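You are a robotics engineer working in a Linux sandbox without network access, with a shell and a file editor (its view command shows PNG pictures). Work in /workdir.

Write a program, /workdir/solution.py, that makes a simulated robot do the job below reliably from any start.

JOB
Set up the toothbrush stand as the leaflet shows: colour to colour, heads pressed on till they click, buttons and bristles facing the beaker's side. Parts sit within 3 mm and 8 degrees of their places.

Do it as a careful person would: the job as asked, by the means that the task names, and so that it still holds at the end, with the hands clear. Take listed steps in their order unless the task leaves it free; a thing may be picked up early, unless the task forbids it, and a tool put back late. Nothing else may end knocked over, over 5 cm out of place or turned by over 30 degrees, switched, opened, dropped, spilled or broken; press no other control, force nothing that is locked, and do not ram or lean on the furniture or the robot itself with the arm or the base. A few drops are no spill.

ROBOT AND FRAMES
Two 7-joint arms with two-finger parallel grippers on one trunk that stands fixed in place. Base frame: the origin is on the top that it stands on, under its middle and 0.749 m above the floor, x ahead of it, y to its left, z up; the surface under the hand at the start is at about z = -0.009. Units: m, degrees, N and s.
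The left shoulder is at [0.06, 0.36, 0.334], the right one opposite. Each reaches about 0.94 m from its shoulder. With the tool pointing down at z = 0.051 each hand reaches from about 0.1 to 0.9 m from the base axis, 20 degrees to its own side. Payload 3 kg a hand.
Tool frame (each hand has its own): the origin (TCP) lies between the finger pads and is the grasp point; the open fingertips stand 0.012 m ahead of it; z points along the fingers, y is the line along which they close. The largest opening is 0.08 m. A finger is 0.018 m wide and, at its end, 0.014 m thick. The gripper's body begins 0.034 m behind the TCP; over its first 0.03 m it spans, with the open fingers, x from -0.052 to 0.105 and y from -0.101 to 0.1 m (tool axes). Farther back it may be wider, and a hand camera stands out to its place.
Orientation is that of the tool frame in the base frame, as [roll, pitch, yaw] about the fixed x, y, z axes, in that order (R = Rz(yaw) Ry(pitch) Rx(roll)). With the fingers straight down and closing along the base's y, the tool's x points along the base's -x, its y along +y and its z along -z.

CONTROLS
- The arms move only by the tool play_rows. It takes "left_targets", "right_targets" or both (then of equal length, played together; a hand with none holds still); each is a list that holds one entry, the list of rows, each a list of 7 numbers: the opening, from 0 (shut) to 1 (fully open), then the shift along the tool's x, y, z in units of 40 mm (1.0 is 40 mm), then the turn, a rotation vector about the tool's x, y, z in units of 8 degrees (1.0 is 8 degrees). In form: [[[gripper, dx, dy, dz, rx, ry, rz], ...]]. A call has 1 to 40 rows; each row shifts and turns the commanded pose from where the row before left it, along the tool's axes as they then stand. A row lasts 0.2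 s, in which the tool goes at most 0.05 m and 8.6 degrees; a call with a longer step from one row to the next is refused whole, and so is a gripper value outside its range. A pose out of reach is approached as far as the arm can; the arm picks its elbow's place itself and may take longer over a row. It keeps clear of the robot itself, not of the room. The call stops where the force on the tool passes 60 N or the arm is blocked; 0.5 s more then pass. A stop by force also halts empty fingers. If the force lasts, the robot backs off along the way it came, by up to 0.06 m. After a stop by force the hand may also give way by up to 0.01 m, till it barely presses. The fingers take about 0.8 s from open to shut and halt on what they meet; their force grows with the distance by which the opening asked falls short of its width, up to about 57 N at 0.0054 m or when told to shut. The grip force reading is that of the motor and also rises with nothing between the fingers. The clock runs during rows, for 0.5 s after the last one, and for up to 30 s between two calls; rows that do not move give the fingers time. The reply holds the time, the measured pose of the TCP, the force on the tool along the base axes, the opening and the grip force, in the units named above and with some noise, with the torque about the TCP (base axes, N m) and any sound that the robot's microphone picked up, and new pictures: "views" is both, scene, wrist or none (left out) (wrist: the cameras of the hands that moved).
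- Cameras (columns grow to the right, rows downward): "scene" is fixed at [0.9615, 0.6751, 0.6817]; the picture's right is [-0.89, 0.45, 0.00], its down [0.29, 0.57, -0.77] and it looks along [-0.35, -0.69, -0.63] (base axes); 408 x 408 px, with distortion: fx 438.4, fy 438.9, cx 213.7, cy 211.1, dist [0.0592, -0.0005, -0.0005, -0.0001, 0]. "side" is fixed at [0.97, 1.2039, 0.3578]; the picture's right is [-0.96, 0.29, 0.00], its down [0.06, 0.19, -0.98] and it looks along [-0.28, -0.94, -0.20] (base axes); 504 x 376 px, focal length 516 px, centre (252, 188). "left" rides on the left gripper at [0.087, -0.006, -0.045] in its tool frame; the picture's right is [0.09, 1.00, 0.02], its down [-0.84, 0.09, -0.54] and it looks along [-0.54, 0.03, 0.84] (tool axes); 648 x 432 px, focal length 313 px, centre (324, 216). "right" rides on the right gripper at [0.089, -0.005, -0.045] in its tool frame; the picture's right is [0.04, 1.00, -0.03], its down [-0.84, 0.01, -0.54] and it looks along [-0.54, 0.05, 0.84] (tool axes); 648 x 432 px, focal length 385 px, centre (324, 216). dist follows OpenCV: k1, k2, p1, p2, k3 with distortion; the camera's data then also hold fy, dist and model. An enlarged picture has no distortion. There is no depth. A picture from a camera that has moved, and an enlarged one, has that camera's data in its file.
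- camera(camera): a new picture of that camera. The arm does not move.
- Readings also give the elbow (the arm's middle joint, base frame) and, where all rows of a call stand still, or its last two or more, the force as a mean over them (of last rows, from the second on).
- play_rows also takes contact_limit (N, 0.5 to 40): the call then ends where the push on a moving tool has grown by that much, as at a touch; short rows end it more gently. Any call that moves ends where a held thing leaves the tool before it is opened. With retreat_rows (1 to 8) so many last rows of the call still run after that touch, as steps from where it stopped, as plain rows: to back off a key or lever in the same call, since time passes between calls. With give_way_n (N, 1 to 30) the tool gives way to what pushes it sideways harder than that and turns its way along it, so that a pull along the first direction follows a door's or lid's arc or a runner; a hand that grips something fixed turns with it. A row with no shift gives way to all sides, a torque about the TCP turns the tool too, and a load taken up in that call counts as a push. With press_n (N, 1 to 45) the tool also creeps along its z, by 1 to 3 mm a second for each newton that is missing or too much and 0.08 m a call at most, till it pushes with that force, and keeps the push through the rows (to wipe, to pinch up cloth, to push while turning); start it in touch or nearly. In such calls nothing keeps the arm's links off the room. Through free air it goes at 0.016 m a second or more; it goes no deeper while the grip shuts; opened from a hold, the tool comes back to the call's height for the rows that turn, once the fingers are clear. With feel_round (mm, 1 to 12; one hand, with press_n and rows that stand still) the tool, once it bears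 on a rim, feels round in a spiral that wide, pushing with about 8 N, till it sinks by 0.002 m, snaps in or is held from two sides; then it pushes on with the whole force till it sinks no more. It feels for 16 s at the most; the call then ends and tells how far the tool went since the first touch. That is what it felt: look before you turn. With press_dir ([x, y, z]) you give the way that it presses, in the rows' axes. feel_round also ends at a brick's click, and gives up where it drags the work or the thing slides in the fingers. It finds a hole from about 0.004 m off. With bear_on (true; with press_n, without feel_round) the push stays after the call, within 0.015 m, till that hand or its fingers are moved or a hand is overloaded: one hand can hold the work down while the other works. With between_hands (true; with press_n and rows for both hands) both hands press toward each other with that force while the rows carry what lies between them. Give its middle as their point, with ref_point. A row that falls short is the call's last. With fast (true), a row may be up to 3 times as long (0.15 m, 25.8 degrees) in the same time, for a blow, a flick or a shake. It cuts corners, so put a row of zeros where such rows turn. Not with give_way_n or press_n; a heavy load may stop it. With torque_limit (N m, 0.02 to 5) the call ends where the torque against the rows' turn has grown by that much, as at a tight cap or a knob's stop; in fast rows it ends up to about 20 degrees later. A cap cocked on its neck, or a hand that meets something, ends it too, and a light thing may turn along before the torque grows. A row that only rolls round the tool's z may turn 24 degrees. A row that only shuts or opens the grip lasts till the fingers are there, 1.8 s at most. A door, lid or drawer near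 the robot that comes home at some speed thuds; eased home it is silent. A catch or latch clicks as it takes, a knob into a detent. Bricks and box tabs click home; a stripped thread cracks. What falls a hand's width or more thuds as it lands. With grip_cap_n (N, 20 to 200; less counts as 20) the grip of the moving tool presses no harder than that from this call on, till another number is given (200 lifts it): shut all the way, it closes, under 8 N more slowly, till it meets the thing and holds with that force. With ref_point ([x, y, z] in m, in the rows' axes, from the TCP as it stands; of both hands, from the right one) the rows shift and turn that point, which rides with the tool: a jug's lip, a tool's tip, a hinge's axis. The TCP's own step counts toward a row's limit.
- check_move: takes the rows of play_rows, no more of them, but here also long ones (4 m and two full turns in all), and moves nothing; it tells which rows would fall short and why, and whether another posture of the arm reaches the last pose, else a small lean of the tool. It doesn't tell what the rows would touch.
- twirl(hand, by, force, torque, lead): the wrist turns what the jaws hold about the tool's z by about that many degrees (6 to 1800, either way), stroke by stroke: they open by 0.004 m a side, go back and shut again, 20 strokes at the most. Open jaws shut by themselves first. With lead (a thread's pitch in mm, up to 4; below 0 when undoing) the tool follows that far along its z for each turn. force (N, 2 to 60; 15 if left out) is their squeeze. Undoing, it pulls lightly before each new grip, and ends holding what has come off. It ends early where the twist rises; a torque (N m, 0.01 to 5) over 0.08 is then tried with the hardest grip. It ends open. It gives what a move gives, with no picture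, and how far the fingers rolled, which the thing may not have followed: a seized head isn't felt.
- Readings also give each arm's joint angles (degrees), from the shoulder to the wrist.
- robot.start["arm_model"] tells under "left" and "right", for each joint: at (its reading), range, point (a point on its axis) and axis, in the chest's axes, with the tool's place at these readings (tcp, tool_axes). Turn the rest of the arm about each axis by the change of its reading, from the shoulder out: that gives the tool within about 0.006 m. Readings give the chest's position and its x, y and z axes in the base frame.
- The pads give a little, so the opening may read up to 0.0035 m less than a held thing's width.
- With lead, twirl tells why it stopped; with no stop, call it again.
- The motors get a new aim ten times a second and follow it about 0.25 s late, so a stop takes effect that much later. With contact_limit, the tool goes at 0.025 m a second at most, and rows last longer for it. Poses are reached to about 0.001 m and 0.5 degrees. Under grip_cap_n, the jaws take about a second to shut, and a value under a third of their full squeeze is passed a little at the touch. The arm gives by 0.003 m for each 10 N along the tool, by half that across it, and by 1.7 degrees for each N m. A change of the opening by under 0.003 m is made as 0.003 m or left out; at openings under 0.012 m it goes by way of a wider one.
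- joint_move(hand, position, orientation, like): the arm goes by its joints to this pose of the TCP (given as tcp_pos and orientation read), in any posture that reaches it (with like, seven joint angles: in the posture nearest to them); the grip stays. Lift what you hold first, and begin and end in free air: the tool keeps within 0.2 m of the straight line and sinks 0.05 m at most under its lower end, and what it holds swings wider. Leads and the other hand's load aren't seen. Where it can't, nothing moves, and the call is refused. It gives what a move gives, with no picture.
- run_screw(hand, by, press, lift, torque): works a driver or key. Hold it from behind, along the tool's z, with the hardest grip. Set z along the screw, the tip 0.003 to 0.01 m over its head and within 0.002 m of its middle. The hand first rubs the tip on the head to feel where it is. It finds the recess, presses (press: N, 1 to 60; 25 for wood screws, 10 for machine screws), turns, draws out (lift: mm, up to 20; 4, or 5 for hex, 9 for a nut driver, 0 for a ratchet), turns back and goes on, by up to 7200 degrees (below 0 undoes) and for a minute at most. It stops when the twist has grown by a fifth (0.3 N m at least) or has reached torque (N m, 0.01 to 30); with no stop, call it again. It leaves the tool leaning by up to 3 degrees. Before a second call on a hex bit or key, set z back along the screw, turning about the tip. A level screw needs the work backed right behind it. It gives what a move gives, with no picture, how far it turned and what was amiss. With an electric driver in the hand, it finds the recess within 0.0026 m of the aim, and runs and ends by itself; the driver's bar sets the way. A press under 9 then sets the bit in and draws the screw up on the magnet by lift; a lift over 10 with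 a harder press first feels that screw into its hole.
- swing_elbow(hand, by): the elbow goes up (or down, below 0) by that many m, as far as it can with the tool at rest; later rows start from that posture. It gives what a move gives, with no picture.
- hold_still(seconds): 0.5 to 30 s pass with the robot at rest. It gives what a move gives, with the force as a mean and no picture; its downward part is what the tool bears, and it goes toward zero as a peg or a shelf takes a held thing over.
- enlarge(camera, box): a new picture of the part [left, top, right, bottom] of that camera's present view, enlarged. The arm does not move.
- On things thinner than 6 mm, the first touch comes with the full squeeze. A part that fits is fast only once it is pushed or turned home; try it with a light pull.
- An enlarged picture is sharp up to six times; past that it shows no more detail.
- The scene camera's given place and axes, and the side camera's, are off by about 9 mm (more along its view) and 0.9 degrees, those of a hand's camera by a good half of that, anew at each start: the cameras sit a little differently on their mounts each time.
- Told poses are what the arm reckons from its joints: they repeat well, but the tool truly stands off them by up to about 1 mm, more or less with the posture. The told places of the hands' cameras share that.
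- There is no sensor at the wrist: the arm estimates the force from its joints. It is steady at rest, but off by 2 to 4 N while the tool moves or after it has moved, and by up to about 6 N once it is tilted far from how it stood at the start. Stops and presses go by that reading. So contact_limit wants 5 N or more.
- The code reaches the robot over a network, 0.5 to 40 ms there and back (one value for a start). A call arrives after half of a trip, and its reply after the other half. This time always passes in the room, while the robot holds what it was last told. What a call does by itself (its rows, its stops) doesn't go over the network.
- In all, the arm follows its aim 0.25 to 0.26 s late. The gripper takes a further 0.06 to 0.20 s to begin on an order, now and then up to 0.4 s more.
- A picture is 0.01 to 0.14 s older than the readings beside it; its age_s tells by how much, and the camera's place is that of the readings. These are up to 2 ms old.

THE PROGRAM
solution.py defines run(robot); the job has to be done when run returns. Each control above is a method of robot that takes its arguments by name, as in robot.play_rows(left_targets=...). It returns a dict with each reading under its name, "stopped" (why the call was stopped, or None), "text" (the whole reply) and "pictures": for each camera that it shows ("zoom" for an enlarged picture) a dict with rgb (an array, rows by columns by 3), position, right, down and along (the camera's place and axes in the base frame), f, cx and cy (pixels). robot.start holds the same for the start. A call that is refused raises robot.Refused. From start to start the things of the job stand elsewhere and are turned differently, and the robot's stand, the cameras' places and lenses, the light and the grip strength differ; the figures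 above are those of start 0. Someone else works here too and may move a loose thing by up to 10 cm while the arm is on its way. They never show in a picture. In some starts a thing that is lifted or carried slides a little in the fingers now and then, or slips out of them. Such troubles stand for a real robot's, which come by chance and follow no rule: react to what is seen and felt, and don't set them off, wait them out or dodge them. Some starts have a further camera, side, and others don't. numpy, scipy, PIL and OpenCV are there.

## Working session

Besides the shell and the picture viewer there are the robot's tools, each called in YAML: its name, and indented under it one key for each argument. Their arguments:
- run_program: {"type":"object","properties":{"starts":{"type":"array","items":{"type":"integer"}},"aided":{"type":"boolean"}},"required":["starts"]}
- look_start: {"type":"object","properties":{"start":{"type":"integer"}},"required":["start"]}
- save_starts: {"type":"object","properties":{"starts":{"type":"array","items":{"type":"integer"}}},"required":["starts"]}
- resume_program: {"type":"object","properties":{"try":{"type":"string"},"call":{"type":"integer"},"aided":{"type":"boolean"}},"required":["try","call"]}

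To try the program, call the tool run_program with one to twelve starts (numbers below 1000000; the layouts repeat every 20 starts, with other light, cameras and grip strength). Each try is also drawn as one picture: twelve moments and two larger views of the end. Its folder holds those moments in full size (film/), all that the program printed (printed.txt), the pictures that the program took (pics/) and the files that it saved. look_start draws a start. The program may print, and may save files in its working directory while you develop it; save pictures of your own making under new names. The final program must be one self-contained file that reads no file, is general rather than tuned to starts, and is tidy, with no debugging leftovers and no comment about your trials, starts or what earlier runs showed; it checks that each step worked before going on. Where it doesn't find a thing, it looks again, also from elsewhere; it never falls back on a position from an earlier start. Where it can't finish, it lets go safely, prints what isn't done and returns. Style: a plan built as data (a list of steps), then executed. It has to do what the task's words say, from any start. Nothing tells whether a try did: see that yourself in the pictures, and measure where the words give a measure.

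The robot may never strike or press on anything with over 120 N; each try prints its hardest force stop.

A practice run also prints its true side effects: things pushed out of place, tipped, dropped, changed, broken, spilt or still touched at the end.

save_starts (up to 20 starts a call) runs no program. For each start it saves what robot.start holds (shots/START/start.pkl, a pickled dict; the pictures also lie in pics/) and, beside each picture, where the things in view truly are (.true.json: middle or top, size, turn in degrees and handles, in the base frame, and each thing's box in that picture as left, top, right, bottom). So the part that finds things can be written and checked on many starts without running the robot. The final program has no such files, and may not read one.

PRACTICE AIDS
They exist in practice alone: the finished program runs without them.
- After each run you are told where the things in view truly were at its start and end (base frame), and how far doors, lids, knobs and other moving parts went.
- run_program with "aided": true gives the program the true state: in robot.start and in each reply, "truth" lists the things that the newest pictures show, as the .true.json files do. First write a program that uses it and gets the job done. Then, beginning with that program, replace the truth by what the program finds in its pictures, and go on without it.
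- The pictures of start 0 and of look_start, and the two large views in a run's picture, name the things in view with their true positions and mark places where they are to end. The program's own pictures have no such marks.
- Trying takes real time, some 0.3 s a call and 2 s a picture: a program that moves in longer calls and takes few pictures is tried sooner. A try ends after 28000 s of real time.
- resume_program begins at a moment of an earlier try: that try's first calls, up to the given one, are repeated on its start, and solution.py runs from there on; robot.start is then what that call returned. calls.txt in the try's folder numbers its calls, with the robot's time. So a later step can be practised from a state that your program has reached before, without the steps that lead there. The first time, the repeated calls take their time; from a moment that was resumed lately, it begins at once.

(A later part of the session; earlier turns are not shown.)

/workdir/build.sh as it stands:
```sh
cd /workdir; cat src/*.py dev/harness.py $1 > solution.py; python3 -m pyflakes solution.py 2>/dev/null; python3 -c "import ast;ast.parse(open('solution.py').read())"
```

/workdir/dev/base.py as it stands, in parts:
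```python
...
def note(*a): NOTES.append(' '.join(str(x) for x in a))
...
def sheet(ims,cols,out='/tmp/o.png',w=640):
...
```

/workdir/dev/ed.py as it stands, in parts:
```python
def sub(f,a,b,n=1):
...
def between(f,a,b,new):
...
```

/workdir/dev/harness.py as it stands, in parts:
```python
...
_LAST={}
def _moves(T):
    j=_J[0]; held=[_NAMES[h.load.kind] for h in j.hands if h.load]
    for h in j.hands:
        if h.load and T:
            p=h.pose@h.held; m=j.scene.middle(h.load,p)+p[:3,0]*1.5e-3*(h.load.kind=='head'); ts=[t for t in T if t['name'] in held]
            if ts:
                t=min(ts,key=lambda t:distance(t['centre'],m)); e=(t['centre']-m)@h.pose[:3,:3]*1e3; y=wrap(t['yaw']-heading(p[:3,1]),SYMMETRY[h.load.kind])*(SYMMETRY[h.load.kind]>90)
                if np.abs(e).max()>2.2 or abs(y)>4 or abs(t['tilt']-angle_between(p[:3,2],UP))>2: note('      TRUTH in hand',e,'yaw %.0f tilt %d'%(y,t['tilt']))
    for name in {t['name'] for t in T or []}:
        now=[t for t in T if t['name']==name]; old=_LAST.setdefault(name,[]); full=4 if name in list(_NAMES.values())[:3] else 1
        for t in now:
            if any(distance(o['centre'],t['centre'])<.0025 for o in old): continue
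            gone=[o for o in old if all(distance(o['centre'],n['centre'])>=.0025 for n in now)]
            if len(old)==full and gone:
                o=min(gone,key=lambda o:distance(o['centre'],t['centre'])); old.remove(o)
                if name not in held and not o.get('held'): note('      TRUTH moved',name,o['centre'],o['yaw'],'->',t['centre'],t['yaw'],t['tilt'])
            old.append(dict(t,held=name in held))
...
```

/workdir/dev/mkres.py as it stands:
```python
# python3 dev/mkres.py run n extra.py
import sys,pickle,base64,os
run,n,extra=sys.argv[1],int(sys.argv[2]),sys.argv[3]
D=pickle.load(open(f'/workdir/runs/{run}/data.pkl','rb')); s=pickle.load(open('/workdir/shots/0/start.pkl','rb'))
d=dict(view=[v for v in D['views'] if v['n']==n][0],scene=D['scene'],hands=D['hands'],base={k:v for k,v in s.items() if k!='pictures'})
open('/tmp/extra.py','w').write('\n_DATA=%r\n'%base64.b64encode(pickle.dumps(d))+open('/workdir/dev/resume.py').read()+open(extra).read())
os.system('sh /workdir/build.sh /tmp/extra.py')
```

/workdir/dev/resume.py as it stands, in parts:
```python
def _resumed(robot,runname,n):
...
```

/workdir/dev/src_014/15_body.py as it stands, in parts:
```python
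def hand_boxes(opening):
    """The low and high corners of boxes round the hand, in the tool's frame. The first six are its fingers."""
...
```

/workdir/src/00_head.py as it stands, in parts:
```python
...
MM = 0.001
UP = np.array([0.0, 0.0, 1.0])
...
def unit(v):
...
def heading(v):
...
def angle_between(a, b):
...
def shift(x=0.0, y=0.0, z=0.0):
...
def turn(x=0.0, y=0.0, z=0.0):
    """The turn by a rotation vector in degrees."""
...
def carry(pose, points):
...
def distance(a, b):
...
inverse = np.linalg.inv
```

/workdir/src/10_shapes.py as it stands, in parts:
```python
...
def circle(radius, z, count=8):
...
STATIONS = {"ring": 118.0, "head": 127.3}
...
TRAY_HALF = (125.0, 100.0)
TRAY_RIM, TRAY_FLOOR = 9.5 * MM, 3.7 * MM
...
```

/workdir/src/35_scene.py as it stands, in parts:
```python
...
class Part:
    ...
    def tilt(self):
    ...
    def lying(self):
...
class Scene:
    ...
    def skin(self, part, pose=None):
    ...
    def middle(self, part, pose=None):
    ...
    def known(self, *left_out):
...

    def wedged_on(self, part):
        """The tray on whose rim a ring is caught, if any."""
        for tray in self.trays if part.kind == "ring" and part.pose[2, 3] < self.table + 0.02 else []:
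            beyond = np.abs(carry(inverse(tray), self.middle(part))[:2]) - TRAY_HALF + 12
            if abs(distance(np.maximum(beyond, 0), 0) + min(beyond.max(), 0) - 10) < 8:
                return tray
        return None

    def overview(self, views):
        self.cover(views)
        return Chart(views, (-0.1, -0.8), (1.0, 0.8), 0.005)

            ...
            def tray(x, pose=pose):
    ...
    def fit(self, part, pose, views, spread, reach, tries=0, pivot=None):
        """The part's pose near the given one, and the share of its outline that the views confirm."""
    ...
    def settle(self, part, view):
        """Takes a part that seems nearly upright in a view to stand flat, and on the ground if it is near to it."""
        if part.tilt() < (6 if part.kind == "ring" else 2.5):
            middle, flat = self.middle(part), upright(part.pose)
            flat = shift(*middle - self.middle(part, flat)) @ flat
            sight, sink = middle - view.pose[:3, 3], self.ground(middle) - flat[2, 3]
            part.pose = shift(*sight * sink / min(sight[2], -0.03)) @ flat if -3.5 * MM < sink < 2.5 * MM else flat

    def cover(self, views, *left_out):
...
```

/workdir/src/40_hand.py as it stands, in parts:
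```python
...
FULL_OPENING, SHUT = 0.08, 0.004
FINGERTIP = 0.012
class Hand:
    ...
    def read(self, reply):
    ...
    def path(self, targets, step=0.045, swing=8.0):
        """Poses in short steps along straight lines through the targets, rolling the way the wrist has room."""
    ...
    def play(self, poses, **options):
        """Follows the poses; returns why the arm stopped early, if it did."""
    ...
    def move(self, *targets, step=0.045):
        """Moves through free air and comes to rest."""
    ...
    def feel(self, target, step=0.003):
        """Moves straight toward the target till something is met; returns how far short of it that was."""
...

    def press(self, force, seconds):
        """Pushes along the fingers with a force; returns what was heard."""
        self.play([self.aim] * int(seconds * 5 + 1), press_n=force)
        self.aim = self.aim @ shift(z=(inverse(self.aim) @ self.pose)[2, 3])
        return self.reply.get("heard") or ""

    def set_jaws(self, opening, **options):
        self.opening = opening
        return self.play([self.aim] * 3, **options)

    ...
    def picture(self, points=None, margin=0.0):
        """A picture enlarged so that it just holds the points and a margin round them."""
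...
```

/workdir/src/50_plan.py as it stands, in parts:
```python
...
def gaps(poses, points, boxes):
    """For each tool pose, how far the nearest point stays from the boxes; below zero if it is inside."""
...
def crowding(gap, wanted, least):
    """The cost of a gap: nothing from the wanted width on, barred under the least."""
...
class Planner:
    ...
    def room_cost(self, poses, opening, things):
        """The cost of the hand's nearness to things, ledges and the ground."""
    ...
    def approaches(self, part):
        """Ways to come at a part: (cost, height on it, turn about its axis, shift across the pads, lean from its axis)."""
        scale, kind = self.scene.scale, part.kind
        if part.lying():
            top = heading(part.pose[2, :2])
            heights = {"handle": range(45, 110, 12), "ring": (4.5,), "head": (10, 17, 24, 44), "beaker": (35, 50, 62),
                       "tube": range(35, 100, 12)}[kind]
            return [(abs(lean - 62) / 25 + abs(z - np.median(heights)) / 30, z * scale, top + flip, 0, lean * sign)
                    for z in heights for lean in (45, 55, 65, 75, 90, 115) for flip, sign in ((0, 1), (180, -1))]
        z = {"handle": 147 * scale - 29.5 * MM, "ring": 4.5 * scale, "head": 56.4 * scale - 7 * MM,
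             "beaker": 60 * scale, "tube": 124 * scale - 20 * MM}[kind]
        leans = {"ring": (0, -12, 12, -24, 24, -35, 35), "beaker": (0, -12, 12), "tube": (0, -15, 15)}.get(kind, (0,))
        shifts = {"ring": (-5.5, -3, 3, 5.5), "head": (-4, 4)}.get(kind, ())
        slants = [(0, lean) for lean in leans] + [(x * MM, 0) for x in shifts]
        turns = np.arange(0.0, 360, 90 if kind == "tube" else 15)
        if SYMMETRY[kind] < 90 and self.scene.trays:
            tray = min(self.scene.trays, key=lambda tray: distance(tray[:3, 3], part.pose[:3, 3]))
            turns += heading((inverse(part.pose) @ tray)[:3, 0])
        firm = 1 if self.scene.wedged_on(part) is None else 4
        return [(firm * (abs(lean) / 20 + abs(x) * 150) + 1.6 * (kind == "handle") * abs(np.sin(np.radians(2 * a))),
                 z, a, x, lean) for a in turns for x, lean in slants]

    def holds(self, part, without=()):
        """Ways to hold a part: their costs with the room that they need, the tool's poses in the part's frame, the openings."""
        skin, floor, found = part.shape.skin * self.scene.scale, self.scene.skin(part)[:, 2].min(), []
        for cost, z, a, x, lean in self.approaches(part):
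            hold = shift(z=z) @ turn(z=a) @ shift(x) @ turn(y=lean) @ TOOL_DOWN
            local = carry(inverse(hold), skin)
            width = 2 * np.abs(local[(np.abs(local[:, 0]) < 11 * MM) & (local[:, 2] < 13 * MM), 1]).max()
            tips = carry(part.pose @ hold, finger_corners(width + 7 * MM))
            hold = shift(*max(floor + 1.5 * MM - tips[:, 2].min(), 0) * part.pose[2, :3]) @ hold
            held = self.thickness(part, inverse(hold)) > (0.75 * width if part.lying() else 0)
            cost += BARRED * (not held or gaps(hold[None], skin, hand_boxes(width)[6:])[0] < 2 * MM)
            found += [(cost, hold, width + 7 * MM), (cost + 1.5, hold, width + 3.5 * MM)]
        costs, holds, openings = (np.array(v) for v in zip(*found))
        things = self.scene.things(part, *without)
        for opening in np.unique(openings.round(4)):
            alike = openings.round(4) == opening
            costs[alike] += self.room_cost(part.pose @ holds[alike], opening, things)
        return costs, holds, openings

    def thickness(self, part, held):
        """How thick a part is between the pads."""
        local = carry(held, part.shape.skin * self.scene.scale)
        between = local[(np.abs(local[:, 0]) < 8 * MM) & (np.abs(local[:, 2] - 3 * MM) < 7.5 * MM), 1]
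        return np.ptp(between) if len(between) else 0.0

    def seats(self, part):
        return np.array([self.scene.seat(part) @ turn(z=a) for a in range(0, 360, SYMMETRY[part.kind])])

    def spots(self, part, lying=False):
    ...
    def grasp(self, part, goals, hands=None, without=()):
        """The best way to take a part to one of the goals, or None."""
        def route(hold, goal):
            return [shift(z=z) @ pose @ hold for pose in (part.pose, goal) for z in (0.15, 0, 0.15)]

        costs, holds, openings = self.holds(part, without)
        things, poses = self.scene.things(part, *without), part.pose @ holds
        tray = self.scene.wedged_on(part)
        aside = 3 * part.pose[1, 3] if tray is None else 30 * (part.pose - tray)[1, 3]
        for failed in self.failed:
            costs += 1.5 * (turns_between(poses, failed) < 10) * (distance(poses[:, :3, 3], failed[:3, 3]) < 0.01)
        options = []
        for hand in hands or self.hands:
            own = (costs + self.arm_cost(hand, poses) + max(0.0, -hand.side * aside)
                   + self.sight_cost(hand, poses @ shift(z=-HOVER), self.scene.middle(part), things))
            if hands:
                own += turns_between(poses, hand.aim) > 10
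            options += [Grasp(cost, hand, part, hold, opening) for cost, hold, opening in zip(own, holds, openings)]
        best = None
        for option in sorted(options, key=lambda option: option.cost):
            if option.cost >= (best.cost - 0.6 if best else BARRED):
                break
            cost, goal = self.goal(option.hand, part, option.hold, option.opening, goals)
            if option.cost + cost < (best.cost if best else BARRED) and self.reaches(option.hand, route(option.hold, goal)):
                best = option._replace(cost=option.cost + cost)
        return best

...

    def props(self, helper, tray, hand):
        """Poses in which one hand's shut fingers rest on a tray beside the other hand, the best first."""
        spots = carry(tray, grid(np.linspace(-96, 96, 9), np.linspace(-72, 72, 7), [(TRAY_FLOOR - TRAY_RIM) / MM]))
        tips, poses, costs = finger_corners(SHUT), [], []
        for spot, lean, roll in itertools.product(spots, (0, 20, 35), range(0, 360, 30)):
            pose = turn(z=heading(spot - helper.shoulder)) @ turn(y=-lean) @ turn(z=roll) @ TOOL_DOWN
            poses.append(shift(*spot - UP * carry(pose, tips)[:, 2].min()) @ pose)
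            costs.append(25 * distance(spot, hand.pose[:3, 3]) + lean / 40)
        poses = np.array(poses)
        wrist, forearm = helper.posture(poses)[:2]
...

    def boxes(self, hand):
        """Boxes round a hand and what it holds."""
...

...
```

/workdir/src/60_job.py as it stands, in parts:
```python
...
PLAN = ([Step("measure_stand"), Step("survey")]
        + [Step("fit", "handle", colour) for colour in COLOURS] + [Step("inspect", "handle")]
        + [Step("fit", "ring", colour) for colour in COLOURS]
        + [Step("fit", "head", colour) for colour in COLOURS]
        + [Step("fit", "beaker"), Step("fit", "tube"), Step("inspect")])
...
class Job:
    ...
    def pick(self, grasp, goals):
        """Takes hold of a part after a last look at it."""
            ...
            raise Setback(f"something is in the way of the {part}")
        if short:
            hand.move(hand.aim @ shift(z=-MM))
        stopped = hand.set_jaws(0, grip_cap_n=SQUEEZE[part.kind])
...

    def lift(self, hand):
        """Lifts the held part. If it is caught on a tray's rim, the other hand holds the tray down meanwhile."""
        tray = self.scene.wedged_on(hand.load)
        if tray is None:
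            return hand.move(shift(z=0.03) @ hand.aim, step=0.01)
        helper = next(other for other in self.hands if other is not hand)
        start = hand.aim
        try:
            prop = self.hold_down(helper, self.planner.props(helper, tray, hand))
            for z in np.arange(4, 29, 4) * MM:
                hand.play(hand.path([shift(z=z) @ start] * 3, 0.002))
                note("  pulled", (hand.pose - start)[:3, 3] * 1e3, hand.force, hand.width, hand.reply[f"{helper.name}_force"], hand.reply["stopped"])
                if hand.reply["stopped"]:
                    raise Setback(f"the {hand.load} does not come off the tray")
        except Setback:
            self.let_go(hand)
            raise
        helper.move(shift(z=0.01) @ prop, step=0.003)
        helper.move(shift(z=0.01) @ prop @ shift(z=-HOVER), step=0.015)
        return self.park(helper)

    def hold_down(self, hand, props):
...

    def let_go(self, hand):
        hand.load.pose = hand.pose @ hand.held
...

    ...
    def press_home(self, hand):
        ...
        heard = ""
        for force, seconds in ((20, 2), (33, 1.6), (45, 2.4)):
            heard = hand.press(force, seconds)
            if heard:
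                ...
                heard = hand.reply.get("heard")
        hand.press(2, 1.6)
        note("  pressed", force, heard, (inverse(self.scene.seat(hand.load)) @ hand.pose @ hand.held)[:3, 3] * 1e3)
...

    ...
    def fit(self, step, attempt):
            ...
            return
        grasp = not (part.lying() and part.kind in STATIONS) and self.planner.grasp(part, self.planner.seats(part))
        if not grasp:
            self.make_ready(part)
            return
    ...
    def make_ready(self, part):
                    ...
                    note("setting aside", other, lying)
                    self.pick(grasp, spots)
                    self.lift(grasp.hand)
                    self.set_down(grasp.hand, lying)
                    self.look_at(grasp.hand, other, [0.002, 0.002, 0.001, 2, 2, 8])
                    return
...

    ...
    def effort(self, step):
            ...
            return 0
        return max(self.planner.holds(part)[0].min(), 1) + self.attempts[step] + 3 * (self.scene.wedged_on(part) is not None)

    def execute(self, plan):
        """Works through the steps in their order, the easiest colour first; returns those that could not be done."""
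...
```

resume_program:
  try: "016_start133"
  call: 228
  aided: true

```text
start 133: the program crashed; ended at 349 s after 1 calls; force stops 0; side effects: the hand isn't clear of brush ring orange; picture: runs/017_start133/film.png
truly, at the start (base frame, m): toothbrush stand middle [0.471, 0.031, 0.01], turned 103.0 degrees; toothbrush handle middle [0.532, -0.158, 0.075], turned 60.0 degrees; marker ring middle [0.507, 0.299, 0.004], turned -46.0 degrees; toothbrush handle middle [0.429, -0.278, 0.075], turned -93.0 degrees; marker ring middle [0.566, 0.418, 0.005], turned 10.0 degrees; toothbrush handle middle [0.465, -0.173, 0.075], turned -155.0 degrees; marker ring middle [0.542, 0.376, 0.004], turned 70.0 degrees; toothbrush handle middle [0.542, -0.263, 0.075], turned -129.0 degrees; marker ring middle [0.405, 0.445, 0.0], turned -38.0 degrees; rinsing beaker middle [0.612, -0.282, 0.038], turned 113.0 degrees; travel toothpaste middle [0.465, 0.451, 0.059], turned 7.0 degrees; brush head middle [0.463, 0.24, 0.035], turned 87.0 degrees; brush head middle [0.445, 0.275, 0.035], turned 141.0 degrees; brush head middle [0.477, 0.312, 0.035], turned 73.0 degrees; brush head middle [0.446, 0.353, 0.035], turned 157.0 degrees; brush head tray middle [0.458, 0.298, 0.003], turned 100.0 degrees
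truly, at the end (base frame, m): toothbrush stand middle [0.471, 0.031, 0.01], turned 103.0 degrees; toothbrush handle middle [0.45, -0.064, 0.079], turned 106.0 degrees; marker ring middle [0.45, -0.065, 0.129], turned -122.0 degrees; toothbrush handle middle [0.438, -0.007, 0.079], turned 103.0 degrees; marker ring middle [0.566, 0.418, 0.005], turned 10.0 degrees; toothbrush handle middle [0.424, 0.052, 0.079], turned 105.0 degrees; marker ring middle [0.424, 0.051, 0.129], turned 40.0 degrees; toothbrush handle middle [0.411, 0.109, 0.079], turned 101.0 degrees; marker ring middle [0.411, 0.109, 0.129], turned -174.0 degrees; rinsing beaker middle [0.612, -0.282, 0.038], turned 113.0 degrees; travel toothpaste middle [0.465, 0.451, 0.059], turned 7.0 degrees; brush head middle [0.463, 0.24, 0.035], turned 87.0 degrees; brush head middle [0.445, 0.275, 0.035], turned 141.0 degrees; brush head middle [0.477, 0.312, 0.035], turned 73.0 degrees; brush head middle [0.446, 0.353, 0.035], turned 157.0 degrees; brush head tray middle [0.458, 0.298, 0.003], turned 100.0 degrees
Traceback (most recent call last):
  File "solution.py", line 2022, in run
    r,j=_resumed(robot,0,0); h=j.hands[0]; S=j.scene
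        ~~~~~~~~^^^^^^^^^^^
  File "solution.py", line 2012, in _resumed
    r.start=base; j=Job(r); r.start.update({k:v for k,v in D['base'].items() if 'joint' in k})
                    ~~~^^^
  File "solution.py", line 1970, in _init2
    def _init2(self,robot): _init(self,robot); _J.append(self)
                            ~~~~~^^^^^^^^^^^^
  File "solution.py", line 1377, in __init__
    self.hands = [Hand(robot, "left"), Hand(robot, "right")]
                  ~~~~^^^^^^^^^^^^^^^
  File "solution.py", line 968, in __init__
    picture = robot.start["pictures"].get(name) or robot.camera(camera=name)["pictures"][name]
                                                   ~~~~~~~~~~~~^^^^^^^^^^^^^
  File "solution.py", line 1964, in f
    if rep.get('pictures'): s.pics+=1; s.truth=rep.get('truth'); _moves(s.truth)
                                                                 ~~~~~~^^^^^^^^^
  File "solution.py", line 1939, in _moves
    j=_J[0]; held=[_NAMES[h.load.kind] for h in j.hands if h.load]
      ~~^^^
IndexError: list index out of range
```

```bash
cd /workdir && sed -i 's/^def _moves(T):/def _moves(T):\n    if not _J: return/' dev/harness.py && python3 dev/mkres.py 016_start133 54 dev/x_pry.py
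```

```text
(no output)
```

resume_program:
  try: "016_start133"
  call: 228
  aided: true

```text
start 133: the program ran to its end; ended at 364 s after 20 calls; force stops 0; side effects: brush ring orange is still touched; picture: runs/018_start133/film.png
truly, at the start (base frame, m): toothbrush stand middle [0.471, 0.031, 0.01], turned 103.0 degrees; toothbrush handle middle [0.532, -0.158, 0.075], turned 60.0 degrees; marker ring middle [0.507, 0.299, 0.004], turned -46.0 degrees; toothbrush handle middle [0.429, -0.278, 0.075], turned -93.0 degrees; marker ring middle [0.566, 0.418, 0.005], turned 10.0 degrees; toothbrush handle middle [0.465, -0.173, 0.075], turned -155.0 degrees; marker ring middle [0.542, 0.376, 0.004], turned 70.0 degrees; toothbrush handle middle [0.542, -0.263, 0.075], turned -129.0 degrees; marker ring middle [0.405, 0.445, 0.0], turned -38.0 degrees; rinsing beaker middle [0.612, -0.282, 0.038], turned 113.0 degrees; travel toothpaste middle [0.465, 0.451, 0.059], turned 7.0 degrees; brush head middle [0.463, 0.24, 0.035], turned 87.0 degrees; brush head middle [0.445, 0.275, 0.035], turned 141.0 degrees; brush head middle [0.477, 0.312, 0.035], turned 73.0 degrees; brush head middle [0.446, 0.353, 0.035], turned 157.0 degrees; brush head tray middle [0.458, 0.298, 0.003], turned 100.0 degrees
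truly, at the end (base frame, m): toothbrush stand middle [0.471, 0.031, 0.01], turned 103.0 degrees; toothbrush handle middle [0.45, -0.064, 0.079], turned 106.0 degrees; marker ring middle [0.45, -0.065, 0.129], turned -122.0 degrees; toothbrush handle middle [0.438, -0.007, 0.079], turned 103.0 degrees; marker ring middle [0.567, 0.418, 0.015], turned 16.0 degrees; toothbrush handle middle [0.424, 0.052, 0.079], turned 105.0 degrees; marker ring middle [0.424, 0.051, 0.129], turned 40.0 degrees; toothbrush handle middle [0.411, 0.109, 0.079], turned 101.0 degrees; marker ring middle [0.411, 0.109, 0.129], turned -174.0 degrees; rinsing beaker middle [0.612, -0.282, 0.038], turned 113.0 degrees; travel toothpaste middle [0.465, 0.451, 0.059], turned 6.0 degrees; brush head middle [0.48, 0.231, 0.039], turned 92.0 degrees; brush head middle [0.458, 0.264, 0.039], turned 146.0 degrees; brush head middle [0.487, 0.303, 0.04], turned 79.0 degrees; brush head middle [0.452, 0.342, 0.04], turned 162.0 degrees; brush head tray middle [0.471, 0.288, 0.008], turned 106.0 degrees
```

```bash
cd /workdir && d=$(ls -d runs/* | tail -1); grep -v TRUTH $d/log.txt | sed 's/  */ /g' | cut -c1-220; python3 - <<E
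exec(open('dev/base.py').read())
fs=sorted(glob.glob('$d/pics/*_zoom.png')); sheet([cv2.imread(f) for f in fs],3,w=480)
E
```

```text
[3 p2] stopped stopped in row 4 (left hand): the force on the tool changed by as much as was asked; the commanded pose now lies on the row's line, as far along as the tool got
[3 p2] 0.0057 [0.9 0.8 1.1]
[4 p3] down [567.6 416.5 11.9] [0.9 0.8 1.1] [-0.05, 0.11, 0.09] 27.3 [('ring', [0.567, 0.418, 0.005], 10.0, 0), ('tray', [0.458, 0.298, 0.003], 100.0, 0)]
[6 p4] grip [567.6 416.4 12. ] [1.1 0. 0.9] [-0.01, 0.13, 0.09] 19.5 [('ring', [0.567, 0.418, 0.005], 10.0, 0), ('tray', [0.458, 0.298, 0.003], 100.0, 0)]
[6 p4] side -1.0 [ -20. -160.3 5.9]
[8 p5] pry 0 [567.7 416.4 11.9] [-1.9 -0.3 8.2] [-0.01, 0.15, 0.07] 19.5 [('ring', [0.567, 0.418, 0.005], 10.0, 0), ('tray', [0.458, 0.298, 0.003], 100.0, 0)]
[10 p6] pry 5 [567.2 414.8 12.4] [-0.2 -0.3 4.1] [-0.44, 0.61, 0.01] 19.9 [('ring', [0.566, 0.417, 0.005], 10.0, 1), ('tray', [0.458, 0.297, 0.003], 100.0, 0)]
[12 p7] pry 10 [565.4 414.4 13.7] [0.8 3. 2. ] [-0.55, 0.66, -0.09] 20.3 [('ring', [0.565, 0.417, 0.006], 10.0, 1), ('tray', [0.457, 0.297, 0.003], 100.0, 0)]
[14 p8] pry 15 [564.1 413.5 15.2] [1.2 2.1 0.3] [-0.5, 0.68, -0.07] 20.3 [('ring', [0.565, 0.416, 0.006], 11.0, 2), ('tray', [0.457, 0.296, 0.003], 101.0, 0)]
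[16 p9] pry 20 [563.5 412. 16.9] [-0.6 0.4 3.1] [-0.45, 0.8, -0.2] 20.3 [('ring', [0.565, 0.416, 0.006], 11.0, 2), ('tray', [0.458, 0.296, 0.003], 101.0, 0)]
[18 p10] up [563. 412.5 27.2] [-0.9 0.9 -3.2] [-0.34, 0.11, -0.03] 20.3 [('ring', [0.565, 0.416, 0.016], 11.0, 3), ('tray', [0.458, 0.296, 0.008], 101.0, 2)]
[20 p11] level [567.1 416.4 29.8] [ 0.3 -1.7 -1.8] [0.32, -0.12, 0.12] 18.7 [('ring', [0.567, 0.418, 0.015], 16.0, 2), ('tray', [0.471, 0.288, 0.008], 106.0, 2)]
```

View /tmp/o.png

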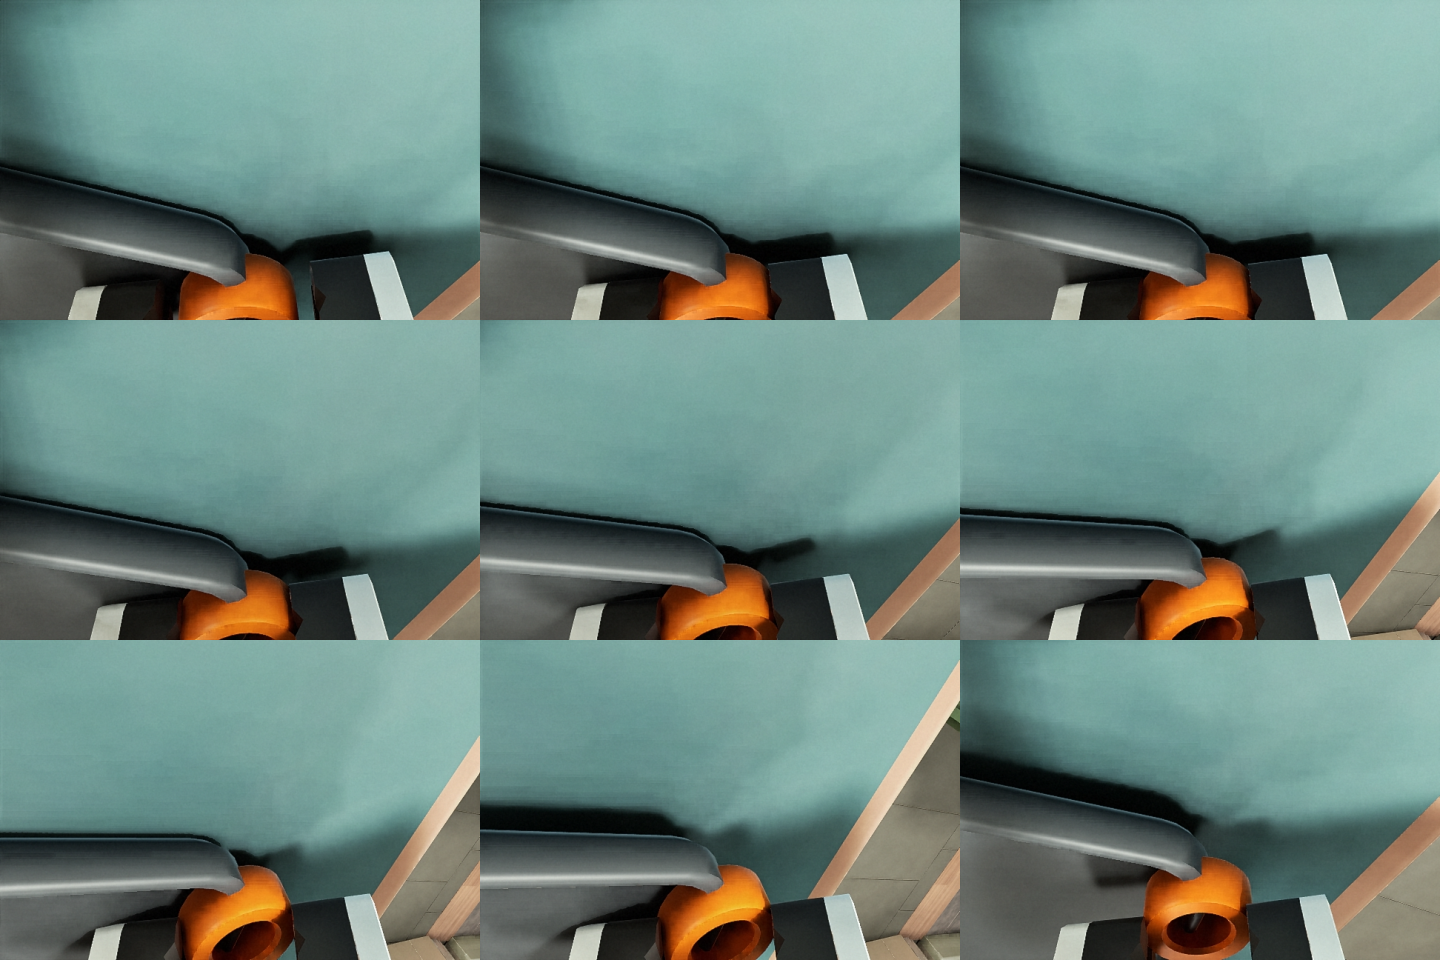

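```bash
cd /workdir && cat > dev/x_twist.py <<'E'

def run(robot):
    r,j=_resumed(robot,0,0); h,g=j.hands; S=j.scene; h.opening=0; g.opening=SHUT
    def show(tag):
        v=h.picture(carry(h.pose,circle(.02,.005)),.0)
        T=[t for t in r.truth if 'tray' in t['name'] or t['name']=='marker ring' and distance(t['centre'],h.pose[:3,3])<.03]
        note(tag,h.pose[:3,3]*1e3,h.force,h.reply['left_wrist_torque'],h.reply['right_force'],'%.1f'%(h.width*1e3),[(t['name'][-4:],t['centre'],t['yaw'],t['tilt']) for t in T])
    g.play(g.path([shift(z=-.008)@g.aim]*3,.002))
    start=shift(z=.004)@h.aim
    for a in (0,5,10,20,30,45,20,0):
        h.play(h.path([start@turn(z=a)]*3,.003,2.5)); show('twist %d'%a)
    h.play(h.path([shift(z=.012)@h.aim]*3,.003)); show('up')
E
python3 dev/mkres.py 016_start133 54 dev/x_twist.py
cat > last.sh <<'E'
cd /workdir; d=$(ls -d runs/* | tail -1); grep -v "TRUTH\|stopped in" $d/log.txt | sed 's/  */ /g' | cut -c1-${1:-200}; python3 - <<F
exec(open('dev/base.py').read())
fs=sorted(glob.glob('$d/pics/*_zoom.png')); sheet([cv2.imread(f) for f in fs[-12:]],4,w=320)
F
E
```

```text
(no output)
```

resume_program:
  try: "016_start133"
  call: 234
  aided: true

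```text
start 133: the program ran to its end; ended at 384 s after 21 calls; force stops 1, the hardest at 60 N; side effects: brush tray b is still touched; brush ring orange is still touched; picture: runs/019_start133/film.png
truly, at the start (base frame, m): toothbrush stand middle [0.471, 0.031, 0.01], turned 103.0 degrees; toothbrush handle middle [0.532, -0.158, 0.075], turned 60.0 degrees; marker ring middle [0.507, 0.299, 0.004], turned -46.0 degrees; toothbrush handle middle [0.429, -0.278, 0.075], turned -93.0 degrees; marker ring middle [0.566, 0.418, 0.005], turned 10.0 degrees; toothbrush handle middle [0.465, -0.173, 0.075], turned -155.0 degrees; marker ring middle [0.542, 0.376, 0.004], turned 70.0 degrees; toothbrush handle middle [0.542, -0.263, 0.075], turned -129.0 degrees; marker ring middle [0.405, 0.445, 0.0], turned -38.0 degrees; rinsing beaker middle [0.612, -0.282, 0.038], turned 113.0 degrees; travel toothpaste middle [0.465, 0.451, 0.059], turned 7.0 degrees; brush head middle [0.463, 0.24, 0.035], turned 87.0 degrees; brush head middle [0.445, 0.275, 0.035], turned 141.0 degrees; brush head middle [0.477, 0.312, 0.035], turned 73.0 degrees; brush head middle [0.446, 0.353, 0.035], turned 157.0 degrees; brush head tray middle [0.458, 0.298, 0.003], turned 100.0 degrees
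truly, at the end (base frame, m): toothbrush stand middle [0.471, 0.031, 0.01], turned 103.0 degrees; toothbrush handle middle [0.45, -0.064, 0.079], turned 106.0 degrees; marker ring middle [0.45, -0.065, 0.129], turned -122.0 degrees; toothbrush handle middle [0.438, -0.007, 0.079], turned 103.0 degrees; marker ring middle [0.564, 0.421, 0.017], turned 11.0 degrees; toothbrush handle middle [0.424, 0.052, 0.079], turned 105.0 degrees; marker ring middle [0.424, 0.051, 0.129], turned 40.0 degrees; toothbrush handle middle [0.411, 0.109, 0.079], turned 101.0 degrees; marker ring middle [0.411, 0.109, 0.129], turned -174.0 degrees; rinsing beaker middle [0.612, -0.282, 0.038], turned 113.0 degrees; travel toothpaste middle [0.465, 0.451, 0.059], turned 7.0 degrees; brush head middle [0.462, 0.242, 0.041], turned 88.0 degrees; brush head middle [0.443, 0.277, 0.04], turned 142.0 degrees; brush head middle [0.475, 0.314, 0.042], turned 74.0 degrees; brush head middle [0.444, 0.355, 0.041], turned 158.0 degrees; brush head tray middle [0.458, 0.3, 0.009], turned 101.0 degrees
```

```bash
sh /workdir/last.sh
```

```text
[5 p3] twist 0 [567.9 416.9 15.8] [ 5. 4.5 -4.2] [0.06, 0.04, -0.19] [-3.8, -7.4, 24.6] 19.1 [('ring', [0.567, 0.419, 0.007], 10.0, 0), ('tray', [0.459, 0.299, 0.004], 100.0, 0)]
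[7 p4] twist 5 [567.7 417.2 15.8] [ 4.1 2.9 -4.7] [0.09, 0.12, 0.01] [-3.5, -7.3, 24.2] 18.7 [('ring', [0.567, 0.419, 0.007], 10.0, 0), ('tray', [0.459, 0.299, 0.004], 100.0, 0)]
[9 p5] twist 10 [567.8 417.3 16.3] [-0.4 0. 0.2] [-0.08, 0.07, -0.03] [-1.8, 0.8, 3.3] 21.5 [('ring', [0.568, 0.418, 0.006], 10.0, 0), ('tray', [0.459, 0.299, 0.003], 100.0, 0)]
[11 p6] twist 20 [567.7 417.2 17.7] [ 2.9 1.3 -1.8] [0.09, 0.04, 0.36] [-1.8, 0.4, 3.7] 19.5 [('ring', [0.568, 0.416, 0.007], 9.0, 0), ('tray', [0.458, 0.298, 0.004], 99.0, 0)]
[13 p7] twist 30 [568.3 416.5 17.5] [3.9 0.7 0. ] [-0.03, 0.18, 0.39] [-2.3, 0.2, 3.7] 19.9 [('ring', [0.569, 0.415, 0.007], 9.0, 0), ('tray', [0.458, 0.298, 0.004], 99.0, 0)]
[15 p8] twist 45 [567.4 415.7 16.8] [ 2.4 -1.6 -1.7] [-0.04, 0.1, 0.71] [-1.1, 3.2, 2.8] 19.5 [('ring', [0.568, 0.418, 0.006], 9.0, 1), ('tray', [0.458, 0.3, 0.003], 99.0, 0)]
[17 p9] twist 20 [567.3 416.8 16.9] [ 0.4 1.3 -0.6] [-0.09, 0.08, -0.29] [-0.1, 1.7, 2.6] 19.9 [('ring', [0.566, 0.42, 0.006], 11.0, 1), ('tray', [0.459, 0.3, 0.003], 101.0, 0)]
[19 p10] twist 0 [567.1 417.4 17.9] [ 1.7 2.7 -1.3] [-0.01, 0.16, -0.58] [-1.2, 0.5, 3.2] 18.7 [('ring', [0.564, 0.422, 0.007], 12.0, 1), ('tray', [0.458, 0.3, 0.004], 101.0, 0)]
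[21 p11] up [567.5 416.8 28.6] [-0.4 0.5 -5. ] [0.22, -0.1, -0.56] [-2.3, 0.8, 5.9] 18.7 [('ring', [0.564, 0.421, 0.017], 11.0, 2), ('tray', [0.458, 0.3, 0.009], 101.0, 3)]
```

```bash
cd /workdir && cat > dev/x_pry.py <<'E'

def run(robot):
    r,j=_resumed(robot,0,0); h=j.hands[0]; S=j.scene
    ring=min([p for p in S.known() if p.kind=='ring'],key=lambda p:distance(p.pose[:3,3],h.pose[:3,3])); tray=S.wedged_on(ring)
    def show(tag):
        h.move(start@shift(z=-.035),step=.01)
        v=h.picture(S.skin(ring),.008); S.cover([v],ring); ring.pose,sh=S.fit(ring,ring.pose,[v],[.002,.002,.002,4,4,.01],.002,6)
        T=[t for t in r.truth if 'tray' in t['name'] or t['name']=='marker ring' and distance(t['centre'],ring.pose[:3,3])<.02]
        note(tag,ring.pose[:3,3]*1e3,'%.1f %.2f'%(ring.tilt(),sh),[(t['name'][-4:],t['centre'],t['foot_top_z'],t['yaw'],t['tilt']) for t in T])
    o=h.opening; h.feel(shift(z=-.008)@h.aim,.002)
    side=np.sign(carry(inverse(h.pose),tray[:3,3])[1])
    start=shift(z=-.005)@h.aim; piv=shift(0,side*(.0105+.009),.012); show('before')
    for k in range(4):
        h.play(h.path([start@shift(z=-.008)],.01)); h.play(h.path([start]*2,.003)); h.set_jaws(0,grip_cap_n=200)
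        h.play(h.path([start@piv@turn(x=side*7)@inverse(piv)]*3,.003,1)); a=(h.force,h.reply['left_wrist_torque'])
        h.read(r.hold_still(seconds=20)); note(a,h.force,h.reply['left_wrist_torque'])
        h.set_jaws(o); show('cycle')
E
python3 dev/mkres.py 016_start133 54 dev/x_pry.py
```

```text
(no output)
```

resume_program:
  try: "016_start133"
  call: 228
  aided: true

```text
start 133: the program ran to its end; ended at 478 s after 37 calls; force stops 0; side effects: none; picture: runs/020_start133/film.png
truly, at the start (base frame, m): toothbrush stand middle [0.471, 0.031, 0.01], turned 103.0 degrees; toothbrush handle middle [0.532, -0.158, 0.075], turned 60.0 degrees; marker ring middle [0.507, 0.299, 0.004], turned -46.0 degrees; toothbrush handle middle [0.429, -0.278, 0.075], turned -93.0 degrees; marker ring middle [0.566, 0.418, 0.005], turned 10.0 degrees; toothbrush handle middle [0.465, -0.173, 0.075], turned -155.0 degrees; marker ring middle [0.542, 0.376, 0.004], turned 70.0 degrees; toothbrush handle middle [0.542, -0.263, 0.075], turned -129.0 degrees; marker ring middle [0.405, 0.445, 0.0], turned -38.0 degrees; rinsing beaker middle [0.612, -0.282, 0.038], turned 113.0 degrees; travel toothpaste middle [0.465, 0.451, 0.059], turned 7.0 degrees; brush head middle [0.463, 0.24, 0.035], turned 87.0 degrees; brush head middle [0.445, 0.275, 0.035], turned 141.0 degrees; brush head middle [0.477, 0.312, 0.035], turned 73.0 degrees; brush head middle [0.446, 0.353, 0.035], turned 157.0 degrees; brush head tray middle [0.458, 0.298, 0.003], turned 100.0 degrees
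truly, at the end (base frame, m): toothbrush stand middle [0.471, 0.031, 0.01], turned 103.0 degrees; toothbrush handle middle [0.45, -0.064, 0.079], turned 106.0 degrees; marker ring middle [0.45, -0.065, 0.129], turned -122.0 degrees; toothbrush handle middle [0.438, -0.007, 0.079], turned 103.0 degrees; marker ring middle [0.555, 0.416, 0.005], turned 14.0 degrees; toothbrush handle middle [0.424, 0.052, 0.079], turned 105.0 degrees; marker ring middle [0.424, 0.051, 0.129], turned 40.0 degrees; toothbrush handle middle [0.411, 0.109, 0.079], turned 101.0 degrees; marker ring middle [0.411, 0.109, 0.129], turned -174.0 degrees; rinsing beaker middle [0.612, -0.282, 0.038], turned 113.0 degrees; travel toothpaste middle [0.465, 0.451, 0.059], turned 7.0 degrees; brush head middle [0.461, 0.234, 0.035], turned 92.0 degrees; brush head middle [0.442, 0.269, 0.035], turned 144.0 degrees; brush head middle [0.472, 0.307, 0.035], turned 79.0 degrees; brush head middle [0.439, 0.347, 0.035], turned 163.0 degrees; brush head tray middle [0.454, 0.291, 0.003], turned 104.0 degrees
```

```bash
sh /workdir/last.sh
```

```text
[5 p3] before [566.7 417.3 0.9] 0.4 0.96 [('ring', [0.567, 0.418, 0.005], [0.001, 0.01], 10.0, 0), ('tray', [0.458, 0.298, 0.003], [-0.004, 0.011], 100.0, 0)]
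[10 p3] (array([1.3, 3.2, 7.8]), [-0.45, 0.75, -0.13]) [-0.5 1. 8.9] [-0.09, 0.49, -0.24]
[13 p4] cycle [563.7 416. 1.5] 2.6 0.97 [('ring', [0.564, 0.417, 0.006], [0.001, 0.011], 11.0, 2), ('tray', [0.456, 0.296, 0.003], [-0.004, 0.011], 101.0, 0)]
[18 p4] (array([1.2, 0.7, 9.3]), [-0.47, 0.7, -0.18]) [-0.2 0. 9. ] [-0.12, 0.47, -0.35]
[21 p5] cycle [563.9 415.8 2.1] 4.5 0.96 [('ring', [0.564, 0.416, 0.006], [0.001, 0.012], 11.0, 4), ('tray', [0.457, 0.295, 0.003], [-0.004, 0.011], 101.0, 0)]
[26 p5] (array([1.4, 0.8, 8.4]), [-0.32, 0.85, -0.1]) [0.3 0.1 9. ] [-0.05, 0.6, -0.11]
[29 p6] cycle [563.3 415.5 2.7] 6.2 0.97 [('ring', [0.563, 0.416, 0.007], [0.001, 0.013], 11.0, 6), ('tray', [0.457, 0.295, 0.003], [-0.004, 0.011], 101.0, 0)]
[34 p6] (array([-1.4, -1.7, 29.6]), [-0.01, 0.34, -0.01]) [ 0.9 1.3 27.4] [-0.07, 0.29, -0.02]
[37 p7] cycle [555.3 415.8 0.2] 3.9 0.95 [('ring', [0.555, 0.416, 0.005], [-0.001, 0.01], 14.0, 3), ('tray', [0.454, 0.291, 0.003], [-0.004, 0.011], 104.0, 0)]
```

View /tmp/o.png

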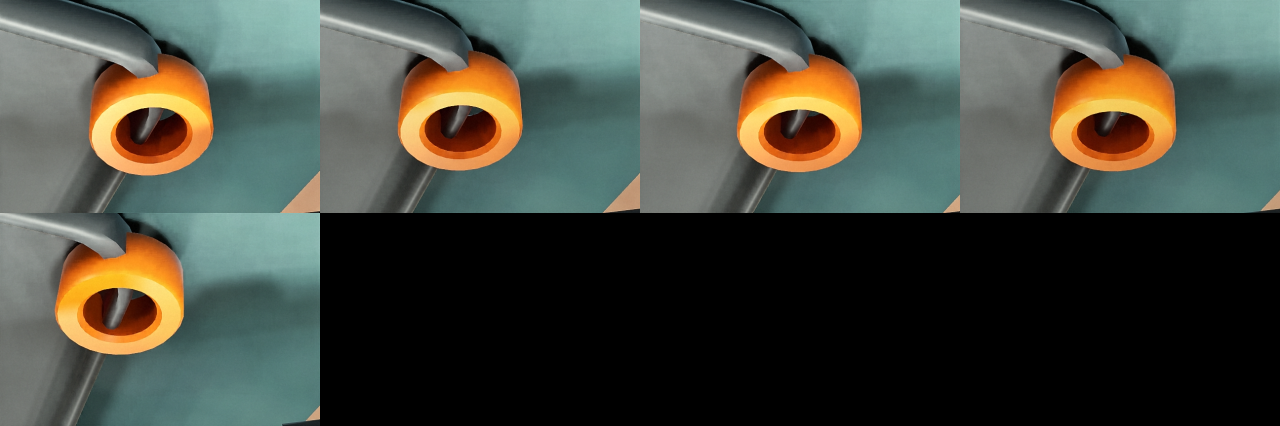

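```bash
cd /workdir && cp -r src dev/src_016 && python3 - <<'E'
exec(open('/workdir/dev/ed.py').read())
between('35_scene.py',"    def wedged_on(","    def overview(",'''    def inward(self, place):
        """From a place on a tray's rim, the way into the tray; None elsewhere."""
        for tray in self.trays:
            local, inner = carry(inverse(tray), place)[:2], np.subtract(TRAY_HALF, 12)
            way = np.clip(local, -inner, inner) - local
            if 2 < np.linalg.norm(way) < 18 and place[2] < self.table + 0.02:
                return unit(tray[:3, :2] @ way)
        return None

    def caught(self, part):
        """Whether a part is a ring that sits across a tray's rim, and may cling to it."""
        return part.kind == "ring" and not part.lying() and self.inward(self.middle(part)) is not None

''')
sub('35_scene.py','''        if part.tilt() < (6 if part.kind == "ring" else 2.5):''','''        if part.tilt() < (6 if part.kind == "ring" else 2.5) or self.caught(part):''')
sub('35_scene.py','''            part.pose = shift(*sight * sink / min(sight[2], -0.03)) @ flat if -3.5 * MM < sink < 2.5 * MM else flat''',
'''            grounded = -3.5 * MM < sink < 2.5 * MM and not self.caught(part)
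            part.pose = shift(*grounded * sight * sink / min(sight[2], -0.03)) @ flat''')
between('50_plan.py',"        firm = 1 if","    def holds(",'''        return [(abs(lean) / 20 + abs(x) * 150 + 1.6 * (kind == "handle") * abs(np.sin(np.radians(2 * a))), z, a, x, lean)
                for a in turns for x, lean in slants]

''')
sub('50_plan.py','''        leans = {"ring"''','''        if self.scene.caught(part):
            inward = heading(self.scene.inward(self.scene.middle(part)) @ part.pose[:3, :3])
            return [(abs(a) / 20, z, inward + side + a, 0, 0) for side in (-90, 90) for a in range(-24, 25, 6)]
        leans = {"ring"''')
sub('50_plan.py','''            costs[alike] += self.room_cost(part.pose @ holds[alike], opening, things)
        return costs, holds, openings
''','''            costs[alike] += self.room_cost(part.pose @ holds[alike], opening, things)
        if self.scene.caught(part):
            levered = np.array([self.levering(part, pose)[-1] for pose in part.pose @ holds])
            costs += crowding(gaps(levered, things, hand_boxes(openings[0])), 12 * MM, 6 * MM)
        return costs, holds, openings

    def levering(self, ring, pose):
        """Tool poses that tilt slowly over the fingertip that is in the tray."""
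        side = np.sign(self.scene.inward(self.scene.middle(ring)) @ pose[:3, 1])
        pivot = shift(0, 0.02 * side, FINGERTIP)
        return [pose @ pivot @ turn(x=angle * side) @ inverse(pivot) for angle in np.r_[0:3:0.5, 3:15:0.08]]
''')
sub('50_plan.py','''        tray = self.scene.wedged_on(part)
        aside = 3 * part.pose[1, 3] if tray is None else 30 * (part.pose - tray)[1, 3]
''','')
sub('50_plan.py',"-hand.side * aside)","-3 * hand.side * part.pose[1, 3])")
between('50_plan.py',"    def props(","    def boxes(","")
between('60_job.py',"    def lift(","    def let_go(",'''    def lift(self, hand):
        hand.move(shift(z=0.03) @ hand.aim, step=0.01)

    def lever(self, hand):
        """Eases the held ring up a tray's rim while a fingertip keeps the tray down; returns whether it came off."""
        ring = hand.load
        poses = self.planner.levering(ring, hand.aim)
        hand.press(12, poses)
        view = hand.picture(self.scene.skin(ring), 0.015)
        self.scene.cover([view], ring)
        pose, share = max((self.scene.fit(ring, pose @ hand.held, [view], [0.002, 0.002, 0.002, 8, 8, 0.01], 0.003, 8)
                           for pose in (poses[0], hand.pose)), key=lambda fit: fit[1])
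        note("levered %.2f" % share, (pose[2, 3] - self.scene.table) * 1e3, angle_between(pose[:3, 2], UP), (inverse(hand.pose) @ pose)[:3, 2] * 57, hand.force, hand.reply[f"{hand.name}_wrist_torque"], hand.width)
        if share > 0.6 and pose[2, 3] > self.scene.table + TRAY_RIM + MM:
            hand.held = inverse(hand.pose) @ pose
            return True
        hand.held = inverse(hand.pose) @ (pose if share > 0.6 else ring.pose)
        self.let_go(hand)
        return False

''')
sub('60_job.py','''        if short:
            hand.move(hand.aim @ shift(z=-MM))''','''        if self.scene.caught(part):
            hand.feel(shift(z=-0.012) @ pose, 0.002)
        elif short:
            hand.move(hand.aim @ shift(z=-MM))''')
sub('60_job.py','''        grasp = not (part.lying() and part.kind in STATIONS) and self.planner.grasp(part, self.planner.seats(part))
''','''        ready = not (part.lying() and part.kind in STATIONS or self.scene.caught(part))
        grasp = ready and self.planner.grasp(part, self.planner.seats(part))
''')
sub('60_job.py','''                    self.pick(grasp, spots)
''','''                    self.pick(grasp, spots)
                    if self.scene.caught(other) and not self.lever(grasp.hand):
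                        return
''')
sub('60_job.py',"3 * (self.scene.wedged_on(part) is not None)","3 * self.scene.caught(part)")
between('40_hand.py',"    def press(","    def set_jaws(",'''    def press(self, force, poses):
        """Pushes along the fingers with a force while following the poses; returns what was heard."""
        self.play(poses, press_n=force)
        self.aim = self.aim @ shift(z=(inverse(self.aim) @ self.pose)[2, 3])
        return self.reply.get("heard") or ""

''')
sub('60_job.py','''        for force, seconds in ((20, 2), (33, 1.6), (45, 2.4)):
            heard = hand.press(force, seconds)''','''        for force, rows in ((20, 11), (33, 9), (45, 13)):
            heard = hand.press(force, [hand.aim] * rows)''')
sub('60_job.py',"hand.press(2, 1.6)","hand.press(2, [hand.aim] * 9)")
E
cat > dev/x_rings.py <<'E'

def run(robot):
    r,j=_resumed(robot,0,0)
    try: j.execute([s for s in PLAN if s.kind=='ring'])
    except _Abort: pass
_MAXP=40
E
python3 dev/mkres.py 016_start133 54 dev/x_rings.py; grep -n "STEP fit ring" runs/016_start135/log.txt | head -5
```

```text
117:[162 p44] STEP fit ring teal 0 124.1 232.8
128:[182 p47] STEP fit ring orange 0 274.7 247.0
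138:[201 p50] STEP fit ring yellow 0 282.7 308.8
149:[221 p53] STEP fit ring purple 0 342.3 314.8
182:[260 p55] STEP fit ring purple 1 395.3 397.2
```

resume_program:
  try: "016_start133"
  call: 225
  aided: true

```text
start 133: the program ran to its end; ended at 650 s after 187 calls; force stops 0; side effects: brush tray b is still touched; brush ring orange is still touched; brush tray b was pushed out of place; picture: runs/021_start133/film.png
truly, at the start (base frame, m): toothbrush stand middle [0.471, 0.031, 0.01], turned 103.0 degrees; toothbrush handle middle [0.532, -0.158, 0.075], turned 60.0 degrees; marker ring middle [0.507, 0.299, 0.004], turned -46.0 degrees; toothbrush handle middle [0.429, -0.278, 0.075], turned -93.0 degrees; marker ring middle [0.566, 0.418, 0.005], turned 10.0 degrees; toothbrush handle middle [0.465, -0.173, 0.075], turned -155.0 degrees; marker ring middle [0.542, 0.376, 0.004], turned 70.0 degrees; toothbrush handle middle [0.542, -0.263, 0.075], turned -129.0 degrees; marker ring middle [0.405, 0.445, 0.0], turned -38.0 degrees; rinsing beaker middle [0.612, -0.282, 0.038], turned 113.0 degrees; travel toothpaste middle [0.465, 0.451, 0.059], turned 7.0 degrees; brush head middle [0.463, 0.24, 0.035], turned 87.0 degrees; brush head middle [0.445, 0.275, 0.035], turned 141.0 degrees; brush head middle [0.477, 0.312, 0.035], turned 73.0 degrees; brush head middle [0.446, 0.353, 0.035], turned 157.0 degrees; brush head tray middle [0.458, 0.298, 0.003], turned 100.0 degrees
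truly, at the end (base frame, m): toothbrush stand middle [0.451, 0.006, 0.01], turned 118.0 degrees; toothbrush handle middle [0.456, -0.092, 0.079], turned 121.0 degrees; marker ring middle [0.456, -0.092, 0.129], turned -106.0 degrees; toothbrush handle middle [0.429, -0.039, 0.079], turned 118.0 degrees; marker ring middle [0.592, 0.158, 0.013], turned -39.0 degrees; toothbrush handle middle [0.401, 0.014, 0.079], turned 120.0 degrees; marker ring middle [0.4, 0.013, 0.129], turned 56.0 degrees; toothbrush handle middle [0.371, 0.063, 0.079], turned 119.0 degrees; rinsing beaker middle [0.612, -0.283, 0.038], turned 113.0 degrees; travel toothpaste middle [0.38, 0.58, 0.059], turned 32.0 degrees; brush head middle [0.342, 0.209, 0.05], turned -141.0 degrees; brush head middle [0.357, 0.224, 0.047], turned 63.0 degrees; brush head middle [0.407, 0.298, 0.03], turned 112.0 degrees; brush head middle [0.5, 0.581, 0.031], turned 176.0 degrees; brush head tray middle [0.434, 0.175, 0.033], turned 47.0 degrees; handle tray middle [0.531, -0.226, 0.002], turned 93.0 degrees
Setback: the ring (orange) is not where it was.
Setback: the left arm fell short.
Setback: a hand is not free.
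Setback: a hand is not free.
Setback: a hand is not free.
Setback: a hand is not free.
Setback: a hand is not free.
Setback: a hand is not free.
```

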